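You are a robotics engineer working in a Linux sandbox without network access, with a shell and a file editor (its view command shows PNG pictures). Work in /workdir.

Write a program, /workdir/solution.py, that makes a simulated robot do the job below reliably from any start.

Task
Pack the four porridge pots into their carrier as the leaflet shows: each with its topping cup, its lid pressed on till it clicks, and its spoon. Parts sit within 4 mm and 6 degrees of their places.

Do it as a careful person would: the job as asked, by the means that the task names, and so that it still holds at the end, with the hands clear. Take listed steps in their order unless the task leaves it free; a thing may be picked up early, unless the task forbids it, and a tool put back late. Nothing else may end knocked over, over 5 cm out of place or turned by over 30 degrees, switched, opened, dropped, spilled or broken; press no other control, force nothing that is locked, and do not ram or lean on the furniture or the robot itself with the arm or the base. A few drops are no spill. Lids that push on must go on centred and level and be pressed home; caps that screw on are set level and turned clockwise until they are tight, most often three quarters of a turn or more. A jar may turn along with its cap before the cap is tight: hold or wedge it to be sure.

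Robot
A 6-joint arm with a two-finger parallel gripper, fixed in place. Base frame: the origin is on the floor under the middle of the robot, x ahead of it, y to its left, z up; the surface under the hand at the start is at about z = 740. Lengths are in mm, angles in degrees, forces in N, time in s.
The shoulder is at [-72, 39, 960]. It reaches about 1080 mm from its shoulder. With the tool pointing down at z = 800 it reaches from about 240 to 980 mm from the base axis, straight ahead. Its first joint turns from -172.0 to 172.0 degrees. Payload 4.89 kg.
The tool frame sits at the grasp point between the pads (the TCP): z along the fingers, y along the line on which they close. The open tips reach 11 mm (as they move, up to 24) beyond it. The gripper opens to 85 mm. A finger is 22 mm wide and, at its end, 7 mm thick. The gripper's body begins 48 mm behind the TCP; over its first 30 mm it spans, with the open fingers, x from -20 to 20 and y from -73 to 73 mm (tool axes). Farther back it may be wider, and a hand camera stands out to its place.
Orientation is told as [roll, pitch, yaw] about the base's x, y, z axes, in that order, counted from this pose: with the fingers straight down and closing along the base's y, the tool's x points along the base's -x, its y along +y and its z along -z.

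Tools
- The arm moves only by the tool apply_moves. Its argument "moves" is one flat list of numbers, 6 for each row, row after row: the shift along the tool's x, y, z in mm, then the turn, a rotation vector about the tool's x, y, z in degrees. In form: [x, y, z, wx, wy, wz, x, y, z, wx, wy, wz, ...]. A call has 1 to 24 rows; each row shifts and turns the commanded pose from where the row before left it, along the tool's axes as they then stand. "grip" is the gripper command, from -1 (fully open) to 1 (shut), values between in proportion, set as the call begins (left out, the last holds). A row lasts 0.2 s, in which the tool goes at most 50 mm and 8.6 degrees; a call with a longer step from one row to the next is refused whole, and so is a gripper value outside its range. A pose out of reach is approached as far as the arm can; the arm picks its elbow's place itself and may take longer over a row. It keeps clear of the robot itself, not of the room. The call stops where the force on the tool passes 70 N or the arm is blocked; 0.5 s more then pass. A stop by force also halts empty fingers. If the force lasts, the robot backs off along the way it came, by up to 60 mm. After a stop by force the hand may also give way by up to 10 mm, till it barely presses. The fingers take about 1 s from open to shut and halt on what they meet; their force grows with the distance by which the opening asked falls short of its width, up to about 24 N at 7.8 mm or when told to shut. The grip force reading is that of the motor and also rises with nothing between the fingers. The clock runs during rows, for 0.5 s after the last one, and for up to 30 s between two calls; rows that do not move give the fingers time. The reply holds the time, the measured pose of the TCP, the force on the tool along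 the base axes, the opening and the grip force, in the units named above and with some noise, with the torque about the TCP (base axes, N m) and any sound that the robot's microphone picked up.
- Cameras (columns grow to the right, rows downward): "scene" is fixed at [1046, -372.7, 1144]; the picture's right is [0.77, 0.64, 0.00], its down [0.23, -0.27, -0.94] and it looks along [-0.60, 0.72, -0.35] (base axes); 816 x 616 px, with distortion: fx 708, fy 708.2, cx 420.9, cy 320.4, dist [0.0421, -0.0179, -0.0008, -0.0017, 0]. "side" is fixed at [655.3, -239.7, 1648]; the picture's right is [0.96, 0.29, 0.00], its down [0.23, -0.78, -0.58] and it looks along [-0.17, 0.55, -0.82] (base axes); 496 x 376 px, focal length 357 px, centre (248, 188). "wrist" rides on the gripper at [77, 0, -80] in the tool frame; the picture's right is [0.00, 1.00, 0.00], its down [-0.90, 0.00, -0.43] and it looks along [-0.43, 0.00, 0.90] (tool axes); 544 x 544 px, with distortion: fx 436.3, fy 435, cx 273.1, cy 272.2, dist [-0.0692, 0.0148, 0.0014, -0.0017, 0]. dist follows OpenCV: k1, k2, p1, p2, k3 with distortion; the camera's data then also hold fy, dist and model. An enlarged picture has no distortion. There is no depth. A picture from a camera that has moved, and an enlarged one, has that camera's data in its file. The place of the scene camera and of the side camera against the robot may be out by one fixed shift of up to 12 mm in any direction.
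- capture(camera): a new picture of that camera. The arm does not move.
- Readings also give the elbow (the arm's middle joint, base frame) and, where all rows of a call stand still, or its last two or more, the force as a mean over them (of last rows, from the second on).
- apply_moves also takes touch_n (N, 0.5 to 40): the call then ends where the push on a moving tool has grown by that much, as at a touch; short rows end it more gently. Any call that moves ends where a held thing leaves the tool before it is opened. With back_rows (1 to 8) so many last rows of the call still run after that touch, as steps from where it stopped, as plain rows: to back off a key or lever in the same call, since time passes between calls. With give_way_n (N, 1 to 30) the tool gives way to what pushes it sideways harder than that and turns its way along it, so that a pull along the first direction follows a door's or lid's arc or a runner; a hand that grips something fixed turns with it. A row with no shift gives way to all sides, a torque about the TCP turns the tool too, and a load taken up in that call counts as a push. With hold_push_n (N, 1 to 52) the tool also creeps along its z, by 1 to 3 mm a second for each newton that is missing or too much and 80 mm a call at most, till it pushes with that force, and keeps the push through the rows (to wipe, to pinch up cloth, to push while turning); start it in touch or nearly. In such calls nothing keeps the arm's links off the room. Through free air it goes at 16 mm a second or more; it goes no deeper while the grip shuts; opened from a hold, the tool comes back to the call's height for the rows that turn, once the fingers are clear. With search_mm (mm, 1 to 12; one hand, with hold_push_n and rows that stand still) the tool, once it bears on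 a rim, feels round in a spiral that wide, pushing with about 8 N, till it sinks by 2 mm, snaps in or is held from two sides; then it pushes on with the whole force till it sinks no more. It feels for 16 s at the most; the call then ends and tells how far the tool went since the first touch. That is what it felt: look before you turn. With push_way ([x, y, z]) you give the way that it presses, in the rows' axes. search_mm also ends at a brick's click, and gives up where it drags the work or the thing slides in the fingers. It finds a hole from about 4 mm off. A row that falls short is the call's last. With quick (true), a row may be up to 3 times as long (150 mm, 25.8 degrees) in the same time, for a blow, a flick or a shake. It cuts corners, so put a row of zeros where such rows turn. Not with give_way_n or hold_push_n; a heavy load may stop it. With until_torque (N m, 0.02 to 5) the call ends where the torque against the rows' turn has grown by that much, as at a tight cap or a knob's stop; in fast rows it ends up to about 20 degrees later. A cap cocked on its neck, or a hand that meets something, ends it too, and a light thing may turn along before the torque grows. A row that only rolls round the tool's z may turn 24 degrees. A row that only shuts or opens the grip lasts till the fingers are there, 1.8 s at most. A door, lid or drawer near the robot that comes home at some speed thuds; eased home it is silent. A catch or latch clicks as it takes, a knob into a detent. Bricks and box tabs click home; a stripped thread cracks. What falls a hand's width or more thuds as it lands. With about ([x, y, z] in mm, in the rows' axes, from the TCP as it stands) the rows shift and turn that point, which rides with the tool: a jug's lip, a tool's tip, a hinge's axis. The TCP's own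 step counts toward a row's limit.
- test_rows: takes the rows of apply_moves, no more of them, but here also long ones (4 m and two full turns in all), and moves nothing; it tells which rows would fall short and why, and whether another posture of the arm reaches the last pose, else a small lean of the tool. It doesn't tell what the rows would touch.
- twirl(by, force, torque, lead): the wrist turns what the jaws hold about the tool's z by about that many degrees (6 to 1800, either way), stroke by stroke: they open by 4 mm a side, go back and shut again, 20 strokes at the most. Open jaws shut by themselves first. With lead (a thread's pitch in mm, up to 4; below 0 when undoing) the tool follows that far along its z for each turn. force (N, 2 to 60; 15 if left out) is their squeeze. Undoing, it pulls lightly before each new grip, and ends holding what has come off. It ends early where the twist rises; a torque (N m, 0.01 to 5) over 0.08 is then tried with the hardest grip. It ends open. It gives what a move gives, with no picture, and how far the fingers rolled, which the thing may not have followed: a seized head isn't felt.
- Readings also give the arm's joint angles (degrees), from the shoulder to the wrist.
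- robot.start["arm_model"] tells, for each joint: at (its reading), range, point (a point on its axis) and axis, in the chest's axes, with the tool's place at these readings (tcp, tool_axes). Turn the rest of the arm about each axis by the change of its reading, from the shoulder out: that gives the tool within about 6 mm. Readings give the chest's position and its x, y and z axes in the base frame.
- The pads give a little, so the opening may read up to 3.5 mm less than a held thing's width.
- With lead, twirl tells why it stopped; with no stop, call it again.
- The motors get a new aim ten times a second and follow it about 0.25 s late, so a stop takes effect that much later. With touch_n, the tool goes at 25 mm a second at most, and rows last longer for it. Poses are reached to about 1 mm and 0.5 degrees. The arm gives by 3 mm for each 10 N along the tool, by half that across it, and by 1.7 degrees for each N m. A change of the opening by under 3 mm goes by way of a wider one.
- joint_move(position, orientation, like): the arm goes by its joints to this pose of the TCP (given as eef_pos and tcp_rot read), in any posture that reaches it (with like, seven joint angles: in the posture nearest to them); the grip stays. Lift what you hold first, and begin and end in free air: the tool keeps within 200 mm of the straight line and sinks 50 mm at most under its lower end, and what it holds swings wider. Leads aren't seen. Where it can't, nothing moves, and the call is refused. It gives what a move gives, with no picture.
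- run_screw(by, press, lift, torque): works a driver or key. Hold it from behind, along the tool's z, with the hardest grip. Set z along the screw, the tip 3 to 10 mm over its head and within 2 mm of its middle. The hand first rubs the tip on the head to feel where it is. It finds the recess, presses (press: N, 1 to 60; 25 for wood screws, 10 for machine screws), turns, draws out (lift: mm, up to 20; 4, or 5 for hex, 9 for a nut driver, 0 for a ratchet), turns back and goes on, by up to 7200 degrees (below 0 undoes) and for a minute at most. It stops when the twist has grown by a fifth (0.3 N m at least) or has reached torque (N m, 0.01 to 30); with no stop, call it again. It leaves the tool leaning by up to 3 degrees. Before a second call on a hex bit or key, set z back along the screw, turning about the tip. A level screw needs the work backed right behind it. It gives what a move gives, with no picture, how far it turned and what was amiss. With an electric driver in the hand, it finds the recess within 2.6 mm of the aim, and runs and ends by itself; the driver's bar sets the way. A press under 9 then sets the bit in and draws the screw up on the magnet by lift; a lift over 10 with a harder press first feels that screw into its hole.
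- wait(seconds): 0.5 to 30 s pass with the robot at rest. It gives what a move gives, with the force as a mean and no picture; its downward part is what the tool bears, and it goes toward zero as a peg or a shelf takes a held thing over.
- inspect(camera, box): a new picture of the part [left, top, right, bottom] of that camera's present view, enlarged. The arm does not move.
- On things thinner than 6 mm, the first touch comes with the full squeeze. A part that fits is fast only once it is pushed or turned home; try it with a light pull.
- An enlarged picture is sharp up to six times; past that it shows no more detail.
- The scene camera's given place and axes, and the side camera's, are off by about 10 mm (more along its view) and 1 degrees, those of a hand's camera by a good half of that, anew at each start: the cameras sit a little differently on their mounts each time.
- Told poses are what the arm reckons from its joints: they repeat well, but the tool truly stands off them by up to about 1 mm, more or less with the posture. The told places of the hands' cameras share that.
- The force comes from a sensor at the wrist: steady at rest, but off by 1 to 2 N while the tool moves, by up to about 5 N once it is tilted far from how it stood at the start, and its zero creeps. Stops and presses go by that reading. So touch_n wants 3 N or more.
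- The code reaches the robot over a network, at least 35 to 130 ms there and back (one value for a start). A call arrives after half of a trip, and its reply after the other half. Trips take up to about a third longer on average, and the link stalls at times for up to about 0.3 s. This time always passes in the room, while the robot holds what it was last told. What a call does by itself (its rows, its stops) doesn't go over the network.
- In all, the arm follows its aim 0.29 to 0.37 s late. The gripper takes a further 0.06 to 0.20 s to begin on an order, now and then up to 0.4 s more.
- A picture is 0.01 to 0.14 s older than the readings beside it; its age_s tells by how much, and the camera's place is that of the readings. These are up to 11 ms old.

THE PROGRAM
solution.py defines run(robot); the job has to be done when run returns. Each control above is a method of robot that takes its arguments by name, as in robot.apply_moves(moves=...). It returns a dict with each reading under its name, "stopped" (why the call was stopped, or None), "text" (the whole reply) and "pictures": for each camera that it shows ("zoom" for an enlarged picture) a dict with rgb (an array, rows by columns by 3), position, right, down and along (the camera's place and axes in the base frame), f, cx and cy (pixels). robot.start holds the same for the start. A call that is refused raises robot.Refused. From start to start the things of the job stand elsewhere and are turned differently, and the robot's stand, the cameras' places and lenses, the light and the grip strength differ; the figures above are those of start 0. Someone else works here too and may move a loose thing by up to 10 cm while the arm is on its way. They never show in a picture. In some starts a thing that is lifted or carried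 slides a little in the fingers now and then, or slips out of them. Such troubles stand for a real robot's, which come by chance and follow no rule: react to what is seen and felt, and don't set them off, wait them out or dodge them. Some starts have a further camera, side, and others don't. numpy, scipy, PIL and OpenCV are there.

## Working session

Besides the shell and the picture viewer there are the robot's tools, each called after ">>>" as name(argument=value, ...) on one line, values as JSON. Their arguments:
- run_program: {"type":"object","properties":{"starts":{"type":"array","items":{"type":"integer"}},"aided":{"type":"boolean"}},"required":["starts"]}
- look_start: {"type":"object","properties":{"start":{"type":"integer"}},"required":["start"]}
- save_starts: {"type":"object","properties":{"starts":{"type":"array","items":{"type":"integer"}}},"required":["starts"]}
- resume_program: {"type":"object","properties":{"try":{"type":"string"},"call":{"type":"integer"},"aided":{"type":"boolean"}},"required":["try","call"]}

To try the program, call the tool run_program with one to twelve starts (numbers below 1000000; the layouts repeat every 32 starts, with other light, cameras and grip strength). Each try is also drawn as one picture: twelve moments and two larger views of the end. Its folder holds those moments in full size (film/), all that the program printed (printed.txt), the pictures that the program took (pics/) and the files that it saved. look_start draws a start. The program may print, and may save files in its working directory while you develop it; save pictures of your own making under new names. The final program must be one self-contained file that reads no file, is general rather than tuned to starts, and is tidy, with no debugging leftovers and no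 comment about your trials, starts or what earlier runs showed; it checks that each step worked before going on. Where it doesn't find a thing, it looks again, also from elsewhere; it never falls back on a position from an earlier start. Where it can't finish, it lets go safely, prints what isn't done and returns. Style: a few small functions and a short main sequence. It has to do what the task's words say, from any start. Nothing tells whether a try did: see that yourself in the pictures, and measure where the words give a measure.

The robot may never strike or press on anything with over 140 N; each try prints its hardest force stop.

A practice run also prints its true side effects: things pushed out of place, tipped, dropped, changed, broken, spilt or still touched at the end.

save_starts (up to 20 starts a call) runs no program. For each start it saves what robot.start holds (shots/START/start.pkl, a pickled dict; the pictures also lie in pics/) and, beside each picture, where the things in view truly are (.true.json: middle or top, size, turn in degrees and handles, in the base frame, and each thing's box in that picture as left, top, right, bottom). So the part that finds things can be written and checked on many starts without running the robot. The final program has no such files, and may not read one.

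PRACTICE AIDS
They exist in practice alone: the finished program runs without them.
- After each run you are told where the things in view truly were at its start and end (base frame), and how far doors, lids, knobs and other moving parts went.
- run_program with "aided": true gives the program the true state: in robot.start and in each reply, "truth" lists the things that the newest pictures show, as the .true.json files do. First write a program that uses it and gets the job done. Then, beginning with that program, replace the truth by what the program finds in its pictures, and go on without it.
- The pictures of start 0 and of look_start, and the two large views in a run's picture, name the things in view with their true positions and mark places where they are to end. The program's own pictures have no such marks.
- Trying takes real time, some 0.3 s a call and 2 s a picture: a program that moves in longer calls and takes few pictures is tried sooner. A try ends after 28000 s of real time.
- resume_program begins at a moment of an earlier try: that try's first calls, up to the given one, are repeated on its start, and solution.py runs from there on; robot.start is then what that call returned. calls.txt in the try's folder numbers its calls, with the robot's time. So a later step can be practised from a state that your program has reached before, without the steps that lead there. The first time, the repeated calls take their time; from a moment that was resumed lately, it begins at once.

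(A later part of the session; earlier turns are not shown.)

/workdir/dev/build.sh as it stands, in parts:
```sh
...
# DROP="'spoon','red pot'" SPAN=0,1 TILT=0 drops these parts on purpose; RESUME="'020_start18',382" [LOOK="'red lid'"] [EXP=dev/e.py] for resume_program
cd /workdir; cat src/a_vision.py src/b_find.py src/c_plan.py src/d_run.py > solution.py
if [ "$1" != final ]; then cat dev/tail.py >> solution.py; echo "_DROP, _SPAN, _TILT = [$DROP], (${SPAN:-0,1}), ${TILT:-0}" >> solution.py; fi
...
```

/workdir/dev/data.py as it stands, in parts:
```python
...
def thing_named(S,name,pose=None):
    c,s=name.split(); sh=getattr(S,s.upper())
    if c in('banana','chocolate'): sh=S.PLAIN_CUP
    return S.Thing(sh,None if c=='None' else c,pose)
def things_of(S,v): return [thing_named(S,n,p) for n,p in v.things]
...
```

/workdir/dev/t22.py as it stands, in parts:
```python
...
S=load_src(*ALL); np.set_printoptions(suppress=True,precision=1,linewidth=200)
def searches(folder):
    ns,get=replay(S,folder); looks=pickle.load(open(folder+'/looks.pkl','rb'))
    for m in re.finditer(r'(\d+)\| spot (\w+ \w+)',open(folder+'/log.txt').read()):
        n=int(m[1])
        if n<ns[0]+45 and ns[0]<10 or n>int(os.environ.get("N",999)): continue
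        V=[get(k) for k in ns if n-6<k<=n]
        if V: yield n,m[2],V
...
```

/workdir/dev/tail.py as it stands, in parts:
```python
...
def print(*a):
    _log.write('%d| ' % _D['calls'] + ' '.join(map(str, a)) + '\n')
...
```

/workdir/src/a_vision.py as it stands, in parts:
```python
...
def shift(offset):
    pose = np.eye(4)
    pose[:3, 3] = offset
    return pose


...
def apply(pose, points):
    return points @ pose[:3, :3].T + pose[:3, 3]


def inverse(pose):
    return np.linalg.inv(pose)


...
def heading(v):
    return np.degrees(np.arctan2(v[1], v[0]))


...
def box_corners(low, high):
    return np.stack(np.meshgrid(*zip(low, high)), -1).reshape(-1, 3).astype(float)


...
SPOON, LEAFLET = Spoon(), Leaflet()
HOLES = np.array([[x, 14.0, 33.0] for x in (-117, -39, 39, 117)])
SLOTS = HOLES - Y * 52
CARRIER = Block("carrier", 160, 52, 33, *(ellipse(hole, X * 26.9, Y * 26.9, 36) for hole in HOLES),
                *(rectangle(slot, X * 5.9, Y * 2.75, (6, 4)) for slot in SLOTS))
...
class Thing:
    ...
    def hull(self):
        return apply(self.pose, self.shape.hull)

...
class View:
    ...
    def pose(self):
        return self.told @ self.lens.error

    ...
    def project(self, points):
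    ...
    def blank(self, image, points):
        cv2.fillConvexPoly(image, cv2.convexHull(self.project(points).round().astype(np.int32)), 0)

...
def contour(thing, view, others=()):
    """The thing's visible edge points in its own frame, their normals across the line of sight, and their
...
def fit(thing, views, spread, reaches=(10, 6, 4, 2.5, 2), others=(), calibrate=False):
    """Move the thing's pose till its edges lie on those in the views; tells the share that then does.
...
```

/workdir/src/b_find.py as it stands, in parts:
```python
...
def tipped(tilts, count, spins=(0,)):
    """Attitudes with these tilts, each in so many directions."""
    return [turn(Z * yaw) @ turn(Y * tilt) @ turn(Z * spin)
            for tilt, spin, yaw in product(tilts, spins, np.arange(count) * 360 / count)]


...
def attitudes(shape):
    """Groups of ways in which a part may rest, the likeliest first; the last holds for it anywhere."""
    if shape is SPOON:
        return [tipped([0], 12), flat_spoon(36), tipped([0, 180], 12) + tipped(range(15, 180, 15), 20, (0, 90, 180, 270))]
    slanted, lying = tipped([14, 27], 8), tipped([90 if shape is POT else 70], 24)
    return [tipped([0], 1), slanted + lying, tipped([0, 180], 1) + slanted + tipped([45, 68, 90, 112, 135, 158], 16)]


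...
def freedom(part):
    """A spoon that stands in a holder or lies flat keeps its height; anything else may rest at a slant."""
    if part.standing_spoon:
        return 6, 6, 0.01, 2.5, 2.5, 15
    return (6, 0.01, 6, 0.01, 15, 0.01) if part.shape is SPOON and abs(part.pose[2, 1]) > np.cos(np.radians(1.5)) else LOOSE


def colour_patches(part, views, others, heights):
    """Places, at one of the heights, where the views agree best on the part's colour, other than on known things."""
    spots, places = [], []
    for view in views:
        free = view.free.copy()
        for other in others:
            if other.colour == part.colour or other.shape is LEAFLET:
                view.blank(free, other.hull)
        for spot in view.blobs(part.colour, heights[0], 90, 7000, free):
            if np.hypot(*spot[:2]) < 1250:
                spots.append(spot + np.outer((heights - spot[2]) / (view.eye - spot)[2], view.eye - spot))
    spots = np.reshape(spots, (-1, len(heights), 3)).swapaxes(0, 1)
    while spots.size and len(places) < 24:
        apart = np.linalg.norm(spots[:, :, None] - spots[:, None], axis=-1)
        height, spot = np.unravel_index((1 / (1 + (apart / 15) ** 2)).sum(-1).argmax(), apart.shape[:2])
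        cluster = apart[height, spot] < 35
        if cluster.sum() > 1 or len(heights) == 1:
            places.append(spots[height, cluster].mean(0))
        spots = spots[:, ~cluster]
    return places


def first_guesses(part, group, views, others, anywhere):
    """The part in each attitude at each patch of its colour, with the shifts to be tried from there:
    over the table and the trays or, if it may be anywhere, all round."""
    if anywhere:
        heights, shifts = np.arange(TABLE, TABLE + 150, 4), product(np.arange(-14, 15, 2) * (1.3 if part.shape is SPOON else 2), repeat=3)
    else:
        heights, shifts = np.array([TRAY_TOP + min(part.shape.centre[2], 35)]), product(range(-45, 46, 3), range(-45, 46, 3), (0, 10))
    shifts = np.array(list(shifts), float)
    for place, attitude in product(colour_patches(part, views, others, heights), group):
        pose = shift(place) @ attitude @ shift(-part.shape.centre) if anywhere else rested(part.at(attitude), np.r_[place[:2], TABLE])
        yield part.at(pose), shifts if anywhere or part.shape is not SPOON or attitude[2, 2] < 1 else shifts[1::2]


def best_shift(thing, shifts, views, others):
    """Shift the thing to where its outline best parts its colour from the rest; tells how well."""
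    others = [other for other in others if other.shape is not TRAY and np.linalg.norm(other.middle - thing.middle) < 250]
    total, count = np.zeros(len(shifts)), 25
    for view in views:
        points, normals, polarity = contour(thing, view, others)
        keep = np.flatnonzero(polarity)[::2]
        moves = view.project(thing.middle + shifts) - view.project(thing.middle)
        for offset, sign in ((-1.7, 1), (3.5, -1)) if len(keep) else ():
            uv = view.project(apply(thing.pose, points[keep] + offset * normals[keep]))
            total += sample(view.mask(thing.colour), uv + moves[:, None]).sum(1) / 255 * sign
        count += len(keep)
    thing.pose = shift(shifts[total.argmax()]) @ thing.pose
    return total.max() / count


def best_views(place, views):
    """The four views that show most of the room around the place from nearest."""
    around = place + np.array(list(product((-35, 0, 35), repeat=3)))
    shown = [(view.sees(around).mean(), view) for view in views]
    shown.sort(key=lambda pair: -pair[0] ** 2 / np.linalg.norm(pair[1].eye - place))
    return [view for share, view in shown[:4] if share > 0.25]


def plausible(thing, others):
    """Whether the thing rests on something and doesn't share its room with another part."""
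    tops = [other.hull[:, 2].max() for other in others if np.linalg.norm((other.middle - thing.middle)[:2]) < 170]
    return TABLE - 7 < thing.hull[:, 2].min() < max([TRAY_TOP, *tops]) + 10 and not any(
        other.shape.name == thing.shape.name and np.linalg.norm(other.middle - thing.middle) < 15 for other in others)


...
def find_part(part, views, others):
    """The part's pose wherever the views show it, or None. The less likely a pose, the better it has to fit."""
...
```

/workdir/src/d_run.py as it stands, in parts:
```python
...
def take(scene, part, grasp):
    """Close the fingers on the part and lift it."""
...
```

```bash
kill -- -$(cat /tmp/bash_jobs.1000/bfe520db03f4/pid); cd /workdir/dev && cat > t23.py <<'EOF'
from t22 import *
import cProfile,pstats
for n,name,V in searches('../runs/023_start22'):
    if n!=240: continue
    T=[t for t in things_of(S,V[-1]) if str(t)!=name]; p=thing_named(S,name)
    print(S.colour_patches(p,V,T,np.arange(740.,890,4)),[u['centre'] for u in V[-1].truth if 'spoon' in u['name']])
    pr=cProfile.Profile(); pr.enable(); p.pose=S.find_part(p,V,T); pr.disable(); print(p.middle,p.tilt,S.fit(p,V,S.LOOSE,(2,),T))
    pstats.Stats(pr).sort_stats('cumtime').print_stats(12); break
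EOF
timeout 500 python3 t23.py | cut -c1-150 | grep -v '^$'
```

```text
[array([ 53.9, 590.4, 836. ]), array([239.3, 584.4, 756. ])] [[58.0, 595.0, 816.0], [0.0, 677.0, 804.0], [425.0, 252.0, 804.0], [496.0, 182.0, 804.0]]
[258.4 569.2 752.2] 90.00005304702641 0.5552067527298563
         7274559 function calls in 48.855 seconds
   Ordered by: cumulative time
   List reduced from 203 to 12 due to restriction <12>
   ncalls  tottime  percall  cumtime  percall filename:lineno(function)
        1    0.019    0.019   48.855   48.855 sol:621(find_part)
     2060   20.087    0.010   46.703    0.023 sol:582(best_shift)
     6396    4.978    0.001   16.274    0.003 sol:368(contour)
    26283    0.153    0.000    6.604    0.000 sol:256(sample)
     6396    1.839    0.000    5.507    0.001 sol:354(hidden)
    26283    4.276    0.000    4.276    0.000 {remap}
    13200    2.743    0.000    3.975    0.000 sol:140(solid)
    37808    1.826    0.000    3.922    0.000 sol:295(project)
   352034    2.880    0.000    2.880    0.000 {method 'reduce' of 'numpy.ufunc' objects}
    73275    0.048    0.000    1.680    0.000 {method 'sum' of 'numpy.ndarray' objects}
```

```bash
cd /workdir && python3 - <<'EOF'
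p='src/b_find.py'; s=open(p).read()
old=s[s.index('    total, count = np.zeros(len(shifts)), 25'):s.index('def best_views(')]
new='''    total, count = np.zeros(len(shifts)), 25
    for view in views:
        points, normals, polarity = contour(thing, view, others)
        keep, mask = np.flatnonzero(polarity)[::2], np.pad(view.mask(thing.colour), 600)
        moves = (view.project(thing.middle + shifts) - view.project(thing.middle)).clip(-500, 500).round().astype(np.int32)
        moves, same = np.unique(moves @ (1, mask.shape[1]), return_inverse=True)
        for offset, sign in ((-1.7, 1), (3.5, -1)):
            pixels = view.project(apply(thing.pose, points[keep] + offset * normals[keep])).round().astype(np.int32) + 600
            total += mask.take(pixels @ (1, mask.shape[1]) + moves[:, None], mode="clip").sum(1)[same] / 255 * sign
        count += len(keep)
    thing.pose = shift(shifts[total.argmax()]) @ thing.pose
    return total.max() / count


'''
s=s.replace(old,new); open(p,'w').write(s)
EOF
cd dev; cat > t23.py <<'EOF'
from t22 import *
for n,name,V in searches('../runs/023_start22'):
    if n!=240: continue
    T=[t for t in things_of(S,V[-1]) if str(t)!=name]; p=thing_named(S,name); t0=time.time()
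    G=[(S.best_shift(g,sh,V,T),g) for g,sh in S.first_guesses(p,S.attitudes(S.SPOON)[2],V,T,True)]; print(time.time()-t0)
    for sc,g in sorted(G,key=lambda x:-x[0])[:8]:
        b=g.middle; t=g.tilt; S.fit(g,V,S.freedom(g),(8,6,6,5),T); q=S.fit(g,V,S.freedom(g),(5,4,3,2),T); print('%.2f'%sc,b,round(t),g.middle,'%.1f %.0f %.2f'%(g.tilt,S.heading(g.pose[:3,0]),q),S.plausible(g,T),g.hull[:,2].min())
    print([u for u in V[-1].truth if 'spoon' in u['name']][0]); break
EOF
timeout 500 python3 t23.py | cut -c1-250
```

```text
19.502105712890625
0.49 [257.5 568.8 750.8] 105 [254.3 568.3 753.1] 89.9 -132 0.52 True 741.3093547116088
0.44 [257.5 571.4 748.2] 75 [259.6 573.5 749.7] 77.3 -29 0.54 True 733.4084174260606
0.44 [252.3 579.2 748.2] 120 [262.  576.8 741.2] 103.9 22 0.55 False 719.4600209821936
0.44 [254.9 568.8 753.4] 75 [257.  567.6 751.5] 81.3 108 0.50 True 738.7288894695771
0.43 [257.5 579.2 743. ] 120 [260.1 579.3 739.6] 112.9 -114 0.45 False 718.796028112073
0.43 [257.5 568.8 758.6] 90 [256.5 566.  754.8] 89.2 50 0.47 True 743.1735957533956
0.43 [257.5 568.8 750.8] 105 [254.4 567.7 753.9] 88.7 42 0.55 True 742.1256777117927
0.43 [257.5 579.2 743. ] 120 [262.6 578.4 740.9] 104.1 -155 0.54 False 720.0769761917571
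{'name': 'porridge spoon', 'centre': [58.0, 595.0, 816.0], 'size': [25.0, 6.0, 109.0], 'yaw': -45.0, 'tilt': 19, 'foot_top_z': [763.0, 868.0]}
```

```bash
cd /workdir && python3 - <<'EOF'
p='src/b_find.py'; s=open(p).read()
s=s.replace("tipped(range(15, 180, 15), 20, (0, 90, 180, 270))","tipped(range(15, 180, 15), 20, (0, 45, 90, 135))")
s=s.replace("product(np.arange(-14, 15, 2) * (1.3 if part.shape is SPOON else 2), repeat=3)","product(range(-21, 22, 3), range(-21, 22, 3), range(-30, 31, 6))")
s=s.replace('''                view.blank(free, other.hull)
''','''                view.blank(free, other.hull)
            elif other.shape is CARRIER and apply(inverse(other.pose), view.eye)[1] < LABELS[0, 1]:
                view.blank(free, apply(other.pose, LABELS))
''')
open(p,'w').write(s)
p='src/a_vision.py'; s=open(p).read()
s=s.replace("SLOTS = HOLES - Y * 52\n","SLOTS, LABELS = HOLES - Y * 52, box_corners((-150, -52, 2), (150, -54, 32))\n")
open(p,'w').write(s)
EOF
cd dev; timeout 500 python3 t23.py | cut -c1-250
```

```text
9.477581977844238
0.46 [ 65.9 596.4 806. ] 30 [ 57.6 595.1 815.6] 19.3 -44 0.75 True 763.4900502422697
0.44 [ 68.9 596.4 806. ] 150 [ 63.4 594.8 812. ] 151.2 128 0.40 True 763.1065057177193
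0.37 [ 71.9 593.4 806. ] 150 [ 67.2 594.  814.9] 147.8 108 0.36 True 767.7321751533582
0.37 [ 59.9 596.4 812. ] 15 [ 60.1 597.2 812.2] 16.2 -5 0.26 True 759.2567113660511
0.36 [ 56.9 596.4 812. ] 15 [ 57.6 595.1 815.6] 19.3 -44 0.75 True 763.4765512263608
0.36 [ 47.9 596.4 806. ] 165 [ 57.3 597.3 809.4] 162.8 146 0.41 True 756.8254401335756
0.36 [ 59.9 593.4 818. ] 15 [ 57.6 595.1 815.6] 19.3 -44 0.75 True 763.4640978569172
0.35 [ 47.9 584.4 866. ] 15 [ 48.9 584.7 856.8] 19.1 -53 0.28 True 804.4543799089898
{'name': 'porridge spoon', 'centre': [58.0, 595.0, 816.0], 'size': [25.0, 6.0, 109.0], 'yaw': -45.0, 'tilt': 19, 'foot_top_z': [763.0, 868.0]}
```

```bash
cd /workdir; ls; wc -l src/*.py; cat dev/build.sh; cat src/a_vision.py
```

```text
dev
pics
runs
shots
solution.py
src
src_v1
src_v2
start0
view
  444 src/a_vision.py
  194 src/b_find.py
  277 src/c_plan.py
  462 src/d_run.py
 1377 total
#!/bin/sh
# DROP="'spoon','red pot'" SPAN=0,1 TILT=0 drops these parts on purpose; RESUME="'020_start18',382" [LOOK="'red lid'"] [EXP=dev/e.py] for resume_program
cd /workdir; cat src/a_vision.py src/b_find.py src/c_plan.py src/d_run.py > solution.py
if [ "$1" != final ]; then cat dev/tail.py >> solution.py; echo "_DROP, _SPAN, _TILT = [$DROP], (${SPAN:-0,1}), ${TILT:-0}" >> solution.py; fi
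if [ -n "$RESUME" ]; then cat dev/resume.py $EXP >> solution.py; echo "_RESUME, _LOOK = ($RESUME), [$LOOK]" >> solution.py; fi
python3 -c "import ast;ast.parse(open('/workdir/solution.py').read())"; wc -l solution.py
"""Pack four porridge pots, each with topping cup, lid and spoon, into their carrier.

Everything is located by fitting the parts' outlines to pictures from the wrist camera.
Poses are 4 x 4 matrices in the base frame; lengths are in mm, angles in degrees.
"""
from contextlib import suppress
from dataclasses import dataclass, replace
from functools import cache
from itertools import cycle, product

import cv2
import numpy as np
from scipy.ndimage import gaussian_filter1d
from scipy.spatial.transform import Rotation

TABLE, TRAY_TOP = 740.0, 750.0
X, Y, Z = np.eye(3)


# ---------------------------------------------------------------- geometry

def unit(v):
    return v / np.maximum(np.linalg.norm(v, axis=-1, keepdims=True), 1e-9)


def shift(offset):
    pose = np.eye(4)
    pose[:3, 3] = offset
    return pose


def turn(rotvec):
    pose = np.eye(4)
    pose[:3, :3] = Rotation.from_rotvec(rotvec, degrees=True).as_matrix()
    return pose


def apply(pose, points):
    return points @ pose[:3, :3].T + pose[:3, 3]


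def inverse(pose):
    return np.linalg.inv(pose)


def step_between(start, goal):
    """The shift and the turn that lead from one pose to another, along the first one's axes."""
    step = inverse(start) @ goal
    return np.r_[step[:3, 3], Rotation.from_matrix(step[:3, :3]).as_rotvec(degrees=True)]


def heading(v):
    return np.degrees(np.arctan2(v[1], v[0]))


def angle(a, b):
    return np.degrees(np.arccos(np.clip(unit(a) @ unit(b), -1, 1)))


def line(a, b, count):
    """Points on a segment, each followed by its tangent."""
    a, b = np.array(a, float), np.array(b, float)
    points = a + (np.arange(count)[:, None] + 0.5) / count * (b - a)
    return np.hstack([points, np.tile(b - a, (count, 1))])


def ellipse(centre, u, v, count):
    t = np.linspace(0, 2 * np.pi, count, endpoint=False)[:, None]
    return np.hstack([centre + np.cos(t) * u + np.sin(t) * v, np.cos(t) * v - np.sin(t) * u])


def rectangle(centre, u, v, counts):
    corners = [centre - u - v, centre + u - v, centre + u + v, centre - u + v]
    return np.vstack([line(corners[k - 1], corners[k], counts[(k + 1) % 2]) for k in range(4)])


def box_corners(low, high):
    return np.stack(np.meshgrid(*zip(low, high)), -1).reshape(-1, 3).astype(float)


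# ---------------------------------------------------------------- shapes
# A shape tells its edges as seen from an eye, and what fills a point of its own frame:
# 0 air, 1 material of the part's colour, 2 other material.

class Round:
    """A solid of revolution about z: an outer profile of (z, radius), a bore of (radius, from z, to z),
    the rings that show as edges, a band of the wall in another colour, and the material of its filling."""

    def __init__(self, name, profile, bore, rings, band=(0, 0), filling=1):
        self.name, self.bore, self.band, self.filling = name, bore, band, filling
        self.zs, self.rs = np.array(profile, float).T
        self.height = self.zs[-1]
        self.centre = Z * self.height / 2
        self.rings = np.vstack([ellipse(Z * z, X * r, Y * r, 44) for z, r in rings])
        levels = np.r_[self.zs, np.arange(8, self.height, 8)]
        self.hull = np.vstack([ellipse(Z * z, X * r, Y * r, 16)[:, :3]
                               for z, r in zip(levels, np.interp(levels, self.zs, self.rs))])

    def solid(self, p):
        return np.hypot(p[..., 0], p[..., 1]) < np.interp(p[..., 2], self.zs, self.rs, 0, 0)

    def material(self, p):
        radius, low, high = self.bore
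        z, r = p[..., 2], np.hypot(p[..., 0], p[..., 1])
        wall = np.where((z > self.band[0]) & (z < self.band[1]), 2, 1)
        inside = np.where(z > high, 1, np.where(z > low, 0, np.where(z > low - 2, self.filling, wall)))
        return self.solid(p) * np.where(r < radius, inside, wall)

    def edges(self, eye):
        found = [self.rings]
        for z0, z1, r0, r1 in zip(self.zs, self.zs[1:], self.rs, self.rs[1:]):
            grazing = (r0 + (r1 - r0) * (eye[2] - z0) / (z1 - z0)) / np.hypot(*eye[:2])
            if z1 - z0 > 5 and abs(grazing) < 1:
                for a in np.arctan2(eye[1], eye[0]) + np.arccos(grazing) * np.array([-1, 1]):
                    out = np.array([np.cos(a), np.sin(a), 0])
                    found.append(line(out * r0 + Z * z0, out * r1 + Z * z1, int((z1 - z0) / 3.5)))
        return np.vstack(found)


class Outlined:
    """A shape whose edges are the same from every side."""

    def edges(self, eye):
        return self.outline

    def material(self, p):
        return self.solid(p) * 2


class Spoon(Outlined):
    """Stands on the chamfered end of its handle, wide along x, with the bowl's hollow facing -y."""
    name, height, centre = "spoon", 109.0, Z * 54.5
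    outline = np.vstack(
        [line((x, y, 3), (x, y, 74), 20) for x in (-5, 5) for y in (-2, 2)]
        + [line((x, -2, 3), (x, 2, 3), 12) for x in (-5, 5)] + [rectangle(Z * 0.0, X * 3.3, Y * 2, (8, 2))]
        + [ellipse(np.array([0, y, 91]), X * 12.5 * k, Z * 18 * k, n)
           for y, k, n in ((-2.2, 1, 36), (-1.2, 1, 36), (3.3, 0.5, 24), (4.1, 0.15, 8))])
    hull = outline[::2, :3]

    def solid(self, p):
        x, y, z = np.moveaxis(p, -1, 0)
        bowl = np.hypot(x / 12.5, (z - 91) / 18)
        handle = (abs(x) < np.minimum(3.3 + 0.57 * z, 5)) & (abs(y) < 2) & (z > 0) & (z < 76)
        return handle | ((bowl < 1) & (y > -2.2) & (y < np.interp(bowl, (0.15, 0.5, 1), (4.1, 3.3, -1.2))))

    material = solid


class Block(Outlined):
    """A box that stands on its origin, with the outlines of the openings in its top."""

    def __init__(self, name, half_x, half_y, height, *openings):
        self.name, self.centre, self.half = name, Z * height / 2, np.array([half_x, half_y, height / 2])
        self.hull = box_corners(self.centre - self.half, self.centre + self.half)
        counts = (int(half_x / 6) + 4, int(half_y / 6) + 4)
        self.outline = np.vstack([rectangle(Z * height, X * half_x, Y * half_y, counts), *openings])

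    def solid(self, p):
        return (abs(p - self.centre) < self.half - Z * 0.2).all(-1)


class Leaflet(Outlined):
    """An A3 card that faces -y and leans back; its marks are the four lids in the drawing from above."""
    name, up = "leaflet", np.array([0, 0.479, 0.878])
    centre = up * 153
    marks = up * 76 + np.outer([76, 109.4, 142.9, 176.3], X)
    hull = np.vstack([line(X * -210, (-210, 146, 268), 30)[:, :3], line(X * 210, (210, 146, 268), 30)[:, :3],
                      box_corners((-210, 0, 0), (210, 150, 5))])

    def __init__(self):
        self.outline = np.vstack([ellipse(mark, X * 12.6, self.up * 12.6, 16) for mark in self.marks]
                                 + [rectangle(self.centre, X * 210, self.up * 148.5, (30, 20))])

    def solid(self, p):
        x, y, z = np.moveaxis(p, -1, 0)
        return (abs(x) < 210) & (z > 4) & (z < 265) & (abs(y - z * self.up[1] / self.up[2] - 5.5) < 5)


POT = Round("pot", [(0, 24), (3, 26.15), (74.9, 26.15), (75, 28.9), (78, 28.9), (78.1, 26), (85, 26)], (23.9, 45, 99),
            [(0, 24), (3, 26.15), (35, 26.25), (60.2, 26.25), (75, 28.9), (78, 28.9), (85, 26), (85, 23.9)], (35, 60.2), 2)
CUP_PROFILE = [(0, 19), (17.9, 22.8), (18, 26), (28, 26)]
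CUP_RINGS = [(0, 19), (18, 26), (28, 26), (28, 24.35)]
CUP = Round("cup", CUP_PROFILE, (24.35, 22, 99), CUP_RINGS)
PLAIN_CUP = Round("cup", CUP_PROFILE, (24.35, 28, 99), CUP_RINGS, (-1, 99))
LID = Round("lid", [(0, 29.45), (19.3, 29.45)], (27.5, -1, 17), [(0, 29.45), (0, 27.5), (19.3, 29.45)])
SPOON, LEAFLET = Spoon(), Leaflet()
HOLES = np.array([[x, 14.0, 33.0] for x in (-117, -39, 39, 117)])
SLOTS, LABELS = HOLES - Y * 52, box_corners((-150, -52, 2), (150, -54, 32))
CARRIER = Block("carrier", 160, 52, 33, *(ellipse(hole, X * 26.9, Y * 26.9, 36) for hole in HOLES),
                *(rectangle(slot, X * 5.9, Y * 2.75, (6, 4)) for slot in SLOTS))
HOLDER = Block("holder", 13.75, 8.75, 20, rectangle(Z * 20, X * 6.25, Y * 3.1, (16, 8)))
TRAY = Block("tray", 117.7, 150, 10)


@dataclass(eq=False)
class Thing:
    shape: object
    colour: str = None
    pose: np.ndarray = None

    @property
    def middle(self):
        return apply(self.pose, self.shape.centre)

    @property
    def hull(self):
        return apply(self.pose, self.shape.hull)

    @property
    def tilt(self):
        return angle(self.pose[:3, 2], Z)

    @property
    def standing_spoon(self):
        return self.shape is SPOON and self.tilt < 12 and abs(self.pose[2, 3] - TRAY_TOP) < 2

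    def at(self, pose):
        return Thing(self.shape, self.colour, pose)

    def __str__(self):
        return f"{self.colour} {self.shape.name}"


def tip_length(opening):
    """How far the fingertips reach beyond the TCP."""
    return np.interp(opening, (0, 10, 30, 52, 60, 70, 85), (24.3, 24.5, 23.6, 20.6, 19.1, 16.4, 11))


def finger_boxes(opening):
    """Tip, finger and knuckle of either finger, as opposite corners in the tool frame."""
    tip, half = tip_length(opening), opening / 2
    return [((-x, side * half, tip - back), (x, side * (half + y), tip - front))
            for side in (-1, 1) for x, y, front, back in ((11, 8, 0, 7), (11, 14, 7, 38), (19, 31, 38, 62))]


# ---------------------------------------------------------------- pictures

# Ranges of hue (degrees) and saturation once the picture is white-balanced.
COLOURS = {"red": (-7, 12, 0.40, 2), "yellow": (36.5, 64, 0.47, 2), "green": (72, 175, 0.24, 2),
           "blue": (200, 245, 0.30, 2), "raspberry": (-45, -6, 0.22, 2), "hazelnut": (10, 28, 0.54, 2),
           "banana": (37.5, 64, 0.14, 0.5), "wood": (18, 40, 0.24, 0.7)}


def white_balance(images):
    """The colour of the trays and walls, which are the commonest pale things."""
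    pixels = np.vstack([rgb[::5, ::5].reshape(-1, 3) for rgb in images]).astype(np.float32)
    top = pixels.max(1)
    pixels = pixels[(pixels.min(1) > 0.7 * top) & (top > 90) & (top < 250)]
    tints = pixels / pixels.mean(1, keepdims=True)
    tint = np.median(tints, 0)
    for _ in range(3):
        tint = np.median(tints[np.argsort(abs(tints - tint).max(1))[:len(tints) // 2]], 0)
    return tint


def sample(image, uv):
    flat = np.clip(uv, -9, 9999).reshape(len(uv), -1, 2).astype(np.float32)
    values = cv2.remap(image, flat, None, cv2.INTER_LINEAR, borderMode=cv2.BORDER_CONSTANT)
    return values.reshape(uv.shape[:-1] + image.shape[2:])


class Lens:
    """What all pictures of one camera share: its colour cast and the error of its told place."""

    def __init__(self, tint):
        self.tint, self.error = tint, np.eye(4)


class View:
    def __init__(self, picture, lens, hand=None, opening=None):
        self.rgb, self.lens, self.hand, self.opening = picture["rgb"], lens, hand, opening
        self.told = shift(picture["position"])
        self.told[:3, :3] = Rotation.from_matrix(np.c_[picture["right"], picture["down"], picture["along"]]).as_matrix()
        self.focal = np.array([picture["f"], picture.get("fy", picture["f"])])
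        self.principal = np.array([picture["cx"], picture["cy"]])
        self.dist = np.array(picture.get("dist", np.zeros(5)), float)
        self.tones = cv2.GaussianBlur(np.log(self.rgb.astype(np.float32) + 30), (0, 0), 0.6)
        self.masks = {}
        self.cover_fingers()

    def cover_fingers(self):
        self.free = np.zeros(self.rgb.shape[:2], np.float32)
        self.free[3:-3, 3:-3] = 1
        for low, high in finger_boxes(self.opening) if self.hand is not None else ():
            self.blank(self.free, apply(self.hand, box_corners(low, high)))

    @property
    def pose(self):
        return self.told @ self.lens.error

    @property
    def eye(self):
        return self.pose[:3, 3]

    def project(self, points):
        local = apply(inverse(self.pose), points)
        x, y = np.moveaxis(np.clip(local[..., :2] / np.maximum(local[..., 2:], 1), -2, 2), -1, 0)
        k1, k2, p1, p2, k3 = self.dist
        r2 = x * x + y * y
        radial = 1 + r2 * (k1 + r2 * (k2 + r2 * k3))
        bent = [x * radial + 2 * p1 * x * y + p2 * (r2 + 2 * x * x), y * radial + 2 * p2 * x * y + p1 * (r2 + 2 * y * y)]
        return np.stack(bent, -1) * self.focal + self.principal

    def on_plane(self, uv, z):
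        """Where the rays of these pixels meet the level z."""
        flat = ((np.reshape(uv, (-1, 1, 2)) - self.principal) / self.focal).astype(float)
        rays = np.c_[cv2.undistortPoints(flat, np.eye(3), self.dist)[:, 0], np.ones(len(flat))] @ self.pose[:3, :3].T
        return self.eye + rays * (z - self.eye[2]) / np.minimum(rays[:, 2:], -1e-3)

    def pixel_size(self, points):
        return (points - self.eye) @ self.pose[:3, 2] / self.focal[0]

    def grain(self, points):
        """The step in which edges are sought: a pixel, but never finer than the shapes are known."""
        return np.hypot(self.pixel_size(points), 0.35)

    def sees(self, points):
        return sample(self.free, self.project(points)) > 0.9

    def blank(self, image, points):
        cv2.fillConvexPoly(image, cv2.convexHull(self.project(points).round().astype(np.int32)), 0)

    def mask(self, colour):
        """For each pixel, from 0 to 1, how well it has this colour."""
        if colour not in self.masks:
            balanced = cv2.GaussianBlur(self.rgb / self.lens.tint, (0, 0), 0.9).astype(np.float32)
            hue, saturation, value = cv2.split(cv2.cvtColor(balanced, cv2.COLOR_RGB2HSV))
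            hue, light = (hue + 60) % 360 - 60, value / np.median(value)
            if colour == "slot":
                margin = (0.55 - value / (1 + cv2.morphologyEx(value, cv2.MORPH_CLOSE, np.ones((25, 25))))) / 0.1
            elif colour == "chocolate":
                margin = np.minimum(np.log(0.38 / (light + 0.01)) / 0.7, (0.62 - saturation) / 0.16)
            else:
                h0, h1, s0, s1 = COLOURS[colour]
                margin = np.minimum.reduce([(hue - h0) / 3, (h1 - hue) / 3, (saturation - s0) / 0.08,
                                            (s1 - saturation) / 0.08, (light - 0.15) / 0.1])
            self.masks[colour] = (np.clip(margin + 0.5, 0, 1) * 255).astype(np.uint8)
        return self.masks[colour]

    def blobs(self, colour, z, smallest, largest, free=None):
        """Middles, on the level z, of the patches of a colour with an area in this range (mm2)."""
        mask = (self.mask(colour) > 127) & ((self.free if free is None else free) > 0)
        _, _, stats, middles = cv2.connectedComponentsWithStats(mask.astype(np.uint8))
        places = self.on_plane(middles[1:], z) if len(middles) > 1 else np.zeros((0, 3))
        areas = stats[1:, cv2.CC_STAT_AREA] * self.pixel_size(places) ** 2
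        return places[(areas > smallest) & (areas < largest) & (stats[1:, cv2.CC_STAT_AREA] > 5)]


# ---------------------------------------------------------------- outline fitting

RAY_STEPS = np.r_[np.arange(-90, -4, 1.6), np.arange(-4, 4, 0.4), np.arange(4, 70, 1.6)].astype(np.float32)


def hidden(points, eye, others):
    """Which of the points lie behind one of the other things."""
    rays, covered = unit(eye - points), np.zeros(len(points), bool)
    for other in others:
        radius = np.linalg.norm(other.shape.hull - other.shape.centre, axis=1).max()
        nearest = ((other.middle - points) * rays).sum(1)
        near = (np.linalg.norm(points + rays * nearest[:, None] - other.middle, axis=1) < radius) & (nearest > -radius)
        if near.any():
            steps = np.maximum(nearest[near, None] + np.linspace(-radius, radius, 40), 2)
            path = points[near, None] + steps[..., None] * rays[near, None]
            covered[near] |= other.shape.solid(apply(inverse(other.pose), path)).any(1)
    return covered


def contour(thing, view, others=()):
    """The thing's visible edge points in its own frame, their normals across the line of sight, and their
    polarity: whether the thing's colour ends there, going along the normal."""
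    eye = apply(inverse(thing.pose), view.eye)
    edges = thing.shape.edges(eye)
    edges = edges[view.sees(apply(thing.pose, edges[:, :3]))]
    if len(edges):
        edges = edges[~hidden(apply(thing.pose, edges[:, :3]), view.eye, others)]
    points, rays = edges[:, :3], unit(edges[:, :3] - eye)
    normals = unit(np.cross(edges[:, 3:], rays))
    depth, painted = [], []
    for side in (-0.45, 0.45):
        path = (points + side * normals)[:, None].astype(np.float32) + rays[:, None].astype(np.float32) * RAY_STEPS[:, None]
        material = thing.shape.material(path)
        first = (material > 0).argmax(1)
        hit = material[np.arange(len(points)), first]
        depth.append(np.where(hit > 0, RAY_STEPS[first], np.inf))
        painted.append(hit == 1)
    seen = np.maximum(*depth) > -0.9
    normals[painted[1]] *= -1
    return points[seen], normals[seen], (painted[0] != painted[1])[seen]


def match_edges(view, colour, points, normals, polarity, reach):
    """For each point the way (in grains) along its normal to the best edge within reach, and that edge's quality.
    The thing's colour counts as going on under a sheen, up to the first edge."""
    steps = np.arange(-reach - 9, reach + 3.1, 0.5)
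    uv = view.project(points[:, None] + (normals * view.grain(points)[:, None])[:, None] * steps[:, None])
    slope = np.linalg.norm(gaussian_filter1d(sample(view.tones, uv), 1.2, axis=1, order=1), axis=2)
    quality = slope / (slope + 0.015)
    if polarity.any():
        member, crossed = sample(view.mask(colour), uv) / 255.0, np.cumsum(np.clip(slope - 0.012, 0, 0.1), 1) / 0.15
        carried = np.maximum.accumulate(member * np.exp(crossed), 1) / np.exp(crossed)
        drop = np.roll(carried, 4, 1) - np.roll(carried, -5, 1)
        quality = quality * np.where(polarity[:, None], np.clip(0.15 + 1.3 * drop, 0, 1), 1)
    peak = (slope >= np.roll(slope, 1, 1)) & (slope >= np.roll(slope, -1, 1)) & (abs(steps) <= reach)
    quality = quality * peak * (sample(view.free, uv) > 0.9)
    best = (quality * np.exp(-0.5 * (steps / reach) ** 2)).argmax(1).clip(1, len(steps) - 2)
    rows = np.arange(len(points))
    before, top, after = (slope[rows, best + k] for k in (-1, 0, 1))
    between = np.clip((before - after) / np.minimum(before - 2 * top + after, -1e-9) / 2, -0.5, 0.5)
    return steps[best] + between * 0.5, quality[rows, best]


def fit(thing, views, spread, reaches=(10, 6, 4, 2.5, 2), others=(), calibrate=False):
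    """Move the thing's pose till its edges lie on those in the views; tells the share that then does.
    spread is the pose's uncertainty: shifts along and turns about its own axes. With calibrate
    the error of the camera's told place is fitted too. The last unknown is how far the colour bleeds."""
    stiffness = np.r_[spread, [10, 10, 15, 1, 1, 1] if calibrate else [], 0.6] ** -2.0
    centre, moved, support = thing.shape.centre, np.zeros(len(stiffness)), 0.0
    for stage, reach in enumerate(reaches):
        if stage % 2 == 0:
            contours = [(view, *contour(thing, view, others)) for view in views]
        matches = []
        for view, points, normals, polarity in contours:
            use = polarity | (reach < 5) | (not polarity.any())
            if use.sum() >= 8:
                placed, turned = apply(thing.pose, points[use]), normals[use] @ thing.pose[:3, :3].T
                row = [normals[use], np.radians(np.cross(points[use] - centre, normals[use]))]
                if calibrate:
                    row += [-v @ view.pose[:3, :3] for v in (turned, np.radians(np.cross(placed - view.eye, turned)))]
                matches.append((np.c_[np.hstack(row) / view.grain(placed)[:, None], polarity[use]], np.where(polarity[use], 1, 0.3),
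                                *match_edges(view, thing.colour, placed, turned, polarity[use], reach)))
        if not matches:
            return 0.0
        rows, telling, ways, quality = map(np.concatenate, zip(*matches))
        step = np.zeros(len(stiffness))
        for scale in (0.6, 0.3, 0.2, 0.2):
            weighted = rows.T * (2 * quality / reach) ** 2 / (1 + ((ways - rows @ step) / (scale * reach)) ** 2)
            step = np.linalg.solve(weighted @ rows + np.diag(stiffness), weighted @ ways - stiffness * moved)
        moved[:-1] += step[:-1]
        thing.pose = thing.pose @ shift(centre + step[:3]) @ turn(step[3:6]) @ shift(-centre)
        if calibrate:
            views[0].lens.error = views[0].lens.error @ shift(step[6:9]) @ turn(step[9:12])
        good = np.minimum(quality * 1.5, 1) * np.exp(-0.5 * ((ways - rows @ step) / 0.9) ** 2)
        support = good @ telling / (telling.sum() + 10)
    return support
```

```bash
cd /workdir; cat src/b_find.py
```

```text
# ---------------------------------------------------------------- finding things

DAYS = [("red", "hazelnut"), ("yellow", "chocolate"), ("green", "raspberry"), ("blue", "banana")]
LEVEL = (15, 15, 0.01, 0.01, 0.01, 15)
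LOOSE = (6, 6, 6, 15, 15, 20)


def rows_of_four(marks, found):
    """Level poses that bring at least three of four marks onto the places found for each."""
    spacing, poses = np.linalg.norm(marks[1] - marks[0]), []
    for k in range(3):
        for a, b in product(found[k], found[k + 1]):
            if abs(np.linalg.norm(b - a) / spacing - 1) < 0.15:
                pose = shift((a + b) / 2) @ turn(Z * heading(b - a)) @ shift(-marks[k:k + 2].mean(0))
                hits = sum((np.linalg.norm(places - mark, axis=1) < spacing / 5).any()
                           for places, mark in zip(found, apply(pose, marks)))
                if hits >= 3 and not any(np.allclose(apply(pose, marks), apply(p, marks), atol=6) for p in poses):
                    poses.append(pose)
    return poses


def find_marked(shape, marks, colours, views, spread=LEVEL, riders=(), others=(), least=0.62):
    """The pose of the carrier or the leaflet, from its row of four marks, or None.
    riders are things that stand in it, with their poses in its frame."""
    best = None
    for view in views:
        found = [view.blobs(colour, TABLE + marks[0, 2], 20, 150 if colour == "slot" else 1500) for colour in colours]
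        for pose in rows_of_four(marks, found):
            thing, hiding = Thing(shape, None, pose), [*others, *(rider.at(pose @ rider.pose) for rider in riders)]
            fit(thing, [view], spread, (12, 8, 6, 4), hiding)
            support = fit(thing, views, spread, (6, 4, 3, 2), hiding)
            if support > least:
                best, least = thing.pose, support
    return best


def sight_carrier(view):
    """The carrier's pose in one view of a camera whose place is still in doubt."""
    return find_marked(CARRIER, SLOTS, ["slot"] * 4, [view], (15, 15, 20, 1, 1, 6), least=0.68)


def calibrate(carrier, views):
    """Find the camera's true place on the hand and the carrier's pose; tells how well they then agree."""
    sightings = [(view, pose) for view in views if (pose := sight_carrier(view)) is not None]
    if len(sightings) < 2:
        return 0.0
    rows = np.vstack([np.c_[view.pose[:3, :3], -X, -Y] for view, _ in sightings])
    found = np.linalg.lstsq(rows, np.concatenate([Z * TABLE - pose[:3, 3] for _, pose in sightings]), rcond=0.05)[0]
    views[0].lens.error = views[0].lens.error @ shift(found[:3])
    carrier.pose = shift([*found[3:], TABLE]) @ turn(Z * heading(sightings[-1][1][:3, 0]))
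    for reaches in ((12, 8, 6, 4), (4, 3, 2, 2)):
        for view in views:
            view.cover_fingers()
        support = fit(carrier, views, LEVEL, reaches, calibrate=True)
    return support


def find_trays(spoons, views, others):
    """The holders in which the spoons stand, and the trays that have them on their left or right."""
    found = []
    for spoon in spoons:
        if spoon.pose is not None and spoon.standing_spoon:
            foot = shift(spoon.pose[:3, 3]) @ turn(Z * heading(spoon.pose[:3, 0]))
            trays = [Thing(TRAY, None, foot @ shift([side, 128, -10])) for side in (-50, 50)]
            supports = [fit(tray, views, LEVEL, (14, 10, 6, 4, 3), others) for tray in trays]
            found += [Thing(HOLDER, None, foot)] + [trays[np.argmax(supports)]] * int(max(supports) > 0.5)
    return found


def tipped(tilts, count, spins=(0,)):
    """Attitudes with these tilts, each in so many directions."""
    return [turn(Z * yaw) @ turn(Y * tilt) @ turn(Z * spin)
            for tilt, spin, yaw in product(tilts, spins, np.arange(count) * 360 / count)]


def flat_spoon(count):
    """A lying spoon's attitudes, hollow down and hollow up."""
    return tipped([90], count, (90,)) + tipped([88.7], count, (-90,))


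def attitudes(shape):
    """Groups of ways in which a part may rest, the likeliest first; the last holds for it anywhere."""
    if shape is SPOON:
        return [tipped([0], 12), flat_spoon(36), tipped([0, 180], 12) + tipped(range(15, 180, 15), 20, (0, 45, 90, 135))]
    slanted, lying = tipped([14, 27], 8), tipped([90 if shape is POT else 70], 24)
    return [tipped([0], 1), slanted + lying, tipped([0, 180], 1) + slanted + tipped([45, 68, 90, 112, 135, 158], 16)]


def rested(thing, place):
    """The thing's pose, turned as it is, with its middle over the place and its lowest point on it."""
    return shift(place - np.r_[thing.middle[:2], thing.hull[:, 2].min()]) @ thing.pose


def freedom(part):
    """A spoon that stands in a holder or lies flat keeps its height; anything else may rest at a slant."""
    if part.standing_spoon:
        return 6, 6, 0.01, 2.5, 2.5, 15
    return (6, 0.01, 6, 0.01, 15, 0.01) if part.shape is SPOON and abs(part.pose[2, 1]) > np.cos(np.radians(1.5)) else LOOSE


def colour_patches(part, views, others, heights):
    """Places, at one of the heights, where the views agree best on the part's colour, other than on known things."""
    spots, places = [], []
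    for view in views:
        free = view.free.copy()
        for other in others:
            if other.colour == part.colour or other.shape is LEAFLET:
                view.blank(free, other.hull)
            elif other.shape is CARRIER and apply(inverse(other.pose), view.eye)[1] < LABELS[0, 1]:
                view.blank(free, apply(other.pose, LABELS))
        for spot in view.blobs(part.colour, heights[0], 90, 7000, free):
            if np.hypot(*spot[:2]) < 1250:
                spots.append(spot + np.outer((heights - spot[2]) / (view.eye - spot)[2], view.eye - spot))
    spots = np.reshape(spots, (-1, len(heights), 3)).swapaxes(0, 1)
    while spots.size and len(places) < 24:
        apart = np.linalg.norm(spots[:, :, None] - spots[:, None], axis=-1)
        height, spot = np.unravel_index((1 / (1 + (apart / 15) ** 2)).sum(-1).argmax(), apart.shape[:2])
        cluster = apart[height, spot] < 35
        if cluster.sum() > 1 or len(heights) == 1:
            places.append(spots[height, cluster].mean(0))
        spots = spots[:, ~cluster]
    return places


def first_guesses(part, group, views, others, anywhere):
    """The part in each attitude at each patch of its colour, with the shifts to be tried from there:
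    over the table and the trays or, if it may be anywhere, all round."""
    if anywhere:
        heights, shifts = np.arange(TABLE, TABLE + 150, 4), product(range(-21, 22, 3), range(-21, 22, 3), range(-30, 31, 6))
    else:
        heights, shifts = np.array([TRAY_TOP + min(part.shape.centre[2], 35)]), product(range(-45, 46, 3), range(-45, 46, 3), (0, 10))
    shifts = np.array(list(shifts), float)
    for place, attitude in product(colour_patches(part, views, others, heights), group):
        pose = shift(place) @ attitude @ shift(-part.shape.centre) if anywhere else rested(part.at(attitude), np.r_[place[:2], TABLE])
        yield part.at(pose), shifts if anywhere or part.shape is not SPOON or attitude[2, 2] < 1 else shifts[1::2]


def best_shift(thing, shifts, views, others):
    """Shift the thing to where its outline best parts its colour from the rest; tells how well."""
    others = [other for other in others if other.shape is not TRAY and np.linalg.norm(other.middle - thing.middle) < 250]
    total, count = np.zeros(len(shifts)), 25
    for view in views:
        points, normals, polarity = contour(thing, view, others)
        keep, mask = np.flatnonzero(polarity)[::2], np.pad(view.mask(thing.colour), 600)
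        moves = (view.project(thing.middle + shifts) - view.project(thing.middle)).clip(-500, 500).round().astype(np.int32)
        moves, same = np.unique(moves @ (1, mask.shape[1]), return_inverse=True)
        for offset, sign in ((-1.7, 1), (3.5, -1)):
            pixels = view.project(apply(thing.pose, points[keep] + offset * normals[keep])).round().astype(np.int32) + 600
            total += mask.take(pixels @ (1, mask.shape[1]) + moves[:, None], mode="clip").sum(1)[same] / 255 * sign
        count += len(keep)
    thing.pose = shift(shifts[total.argmax()]) @ thing.pose
    return total.max() / count


def best_views(place, views):
    """The four views that show most of the room around the place from nearest."""
    around = place + np.array(list(product((-35, 0, 35), repeat=3)))
    shown = [(view.sees(around).mean(), view) for view in views]
    shown.sort(key=lambda pair: -pair[0] ** 2 / np.linalg.norm(pair[1].eye - place))
    return [view for share, view in shown[:4] if share > 0.25]


def plausible(thing, others):
    """Whether the thing rests on something and doesn't share its room with another part."""
    tops = [other.hull[:, 2].max() for other in others if np.linalg.norm((other.middle - thing.middle)[:2]) < 170]
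    return TABLE - 7 < thing.hull[:, 2].min() < max([TRAY_TOP, *tops]) + 10 and not any(
        other.shape.name == thing.shape.name and np.linalg.norm(other.middle - thing.middle) < 15 for other in others)


def settle(part, view):
    """Slide the part along the line of sight, where its place is least sure, till it rests on the table or a tray."""
    low, sight = part.hull[:, 2].min(), unit(part.middle - view.eye)
    gap = min((TABLE - low, TRAY_TOP - low), key=abs)
    if abs(gap) < 4.5 and sight[2] < -0.5:
        part.pose = shift(sight * gap / sight[2]) @ part.pose


def find_part(part, views, others):
    """The part's pose wherever the views show it, or None. The less likely a pose, the better it has to fit."""
    found = []
    for rank, group in enumerate(attitudes(part.shape)):
        guesses = [(best_shift(guess, shifts, best_views(guess.middle, views)[:3], others), guess)
                   for guess, shifts in first_guesses(part, group, views, others, anywhere=rank == 2)]
        for _, guess in sorted(guesses, key=lambda scored: -scored[0])[:4 + 2 * rank]:
            chosen = best_views(guess.middle, views)
            fit(guess, chosen, freedom(guess), (8, 6, 6, 5), others)
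            holder = [Thing(HOLDER, None, guess.pose)] if guess.standing_spoon else []
            support = fit(guess, chosen, freedom(guess), (5, 4, 3, 2), others + holder)
            if support - 0.06 * rank > 0.42 and plausible(guess, others):
                found.append((support - 0.06 * rank, support > (0.55 if guess.standing_spoon else 0.68), guess.pose))
        if any(sure for _, sure, _ in found):
            break
    return max(found, key=lambda entry: entry[0])[2] if found else None
```

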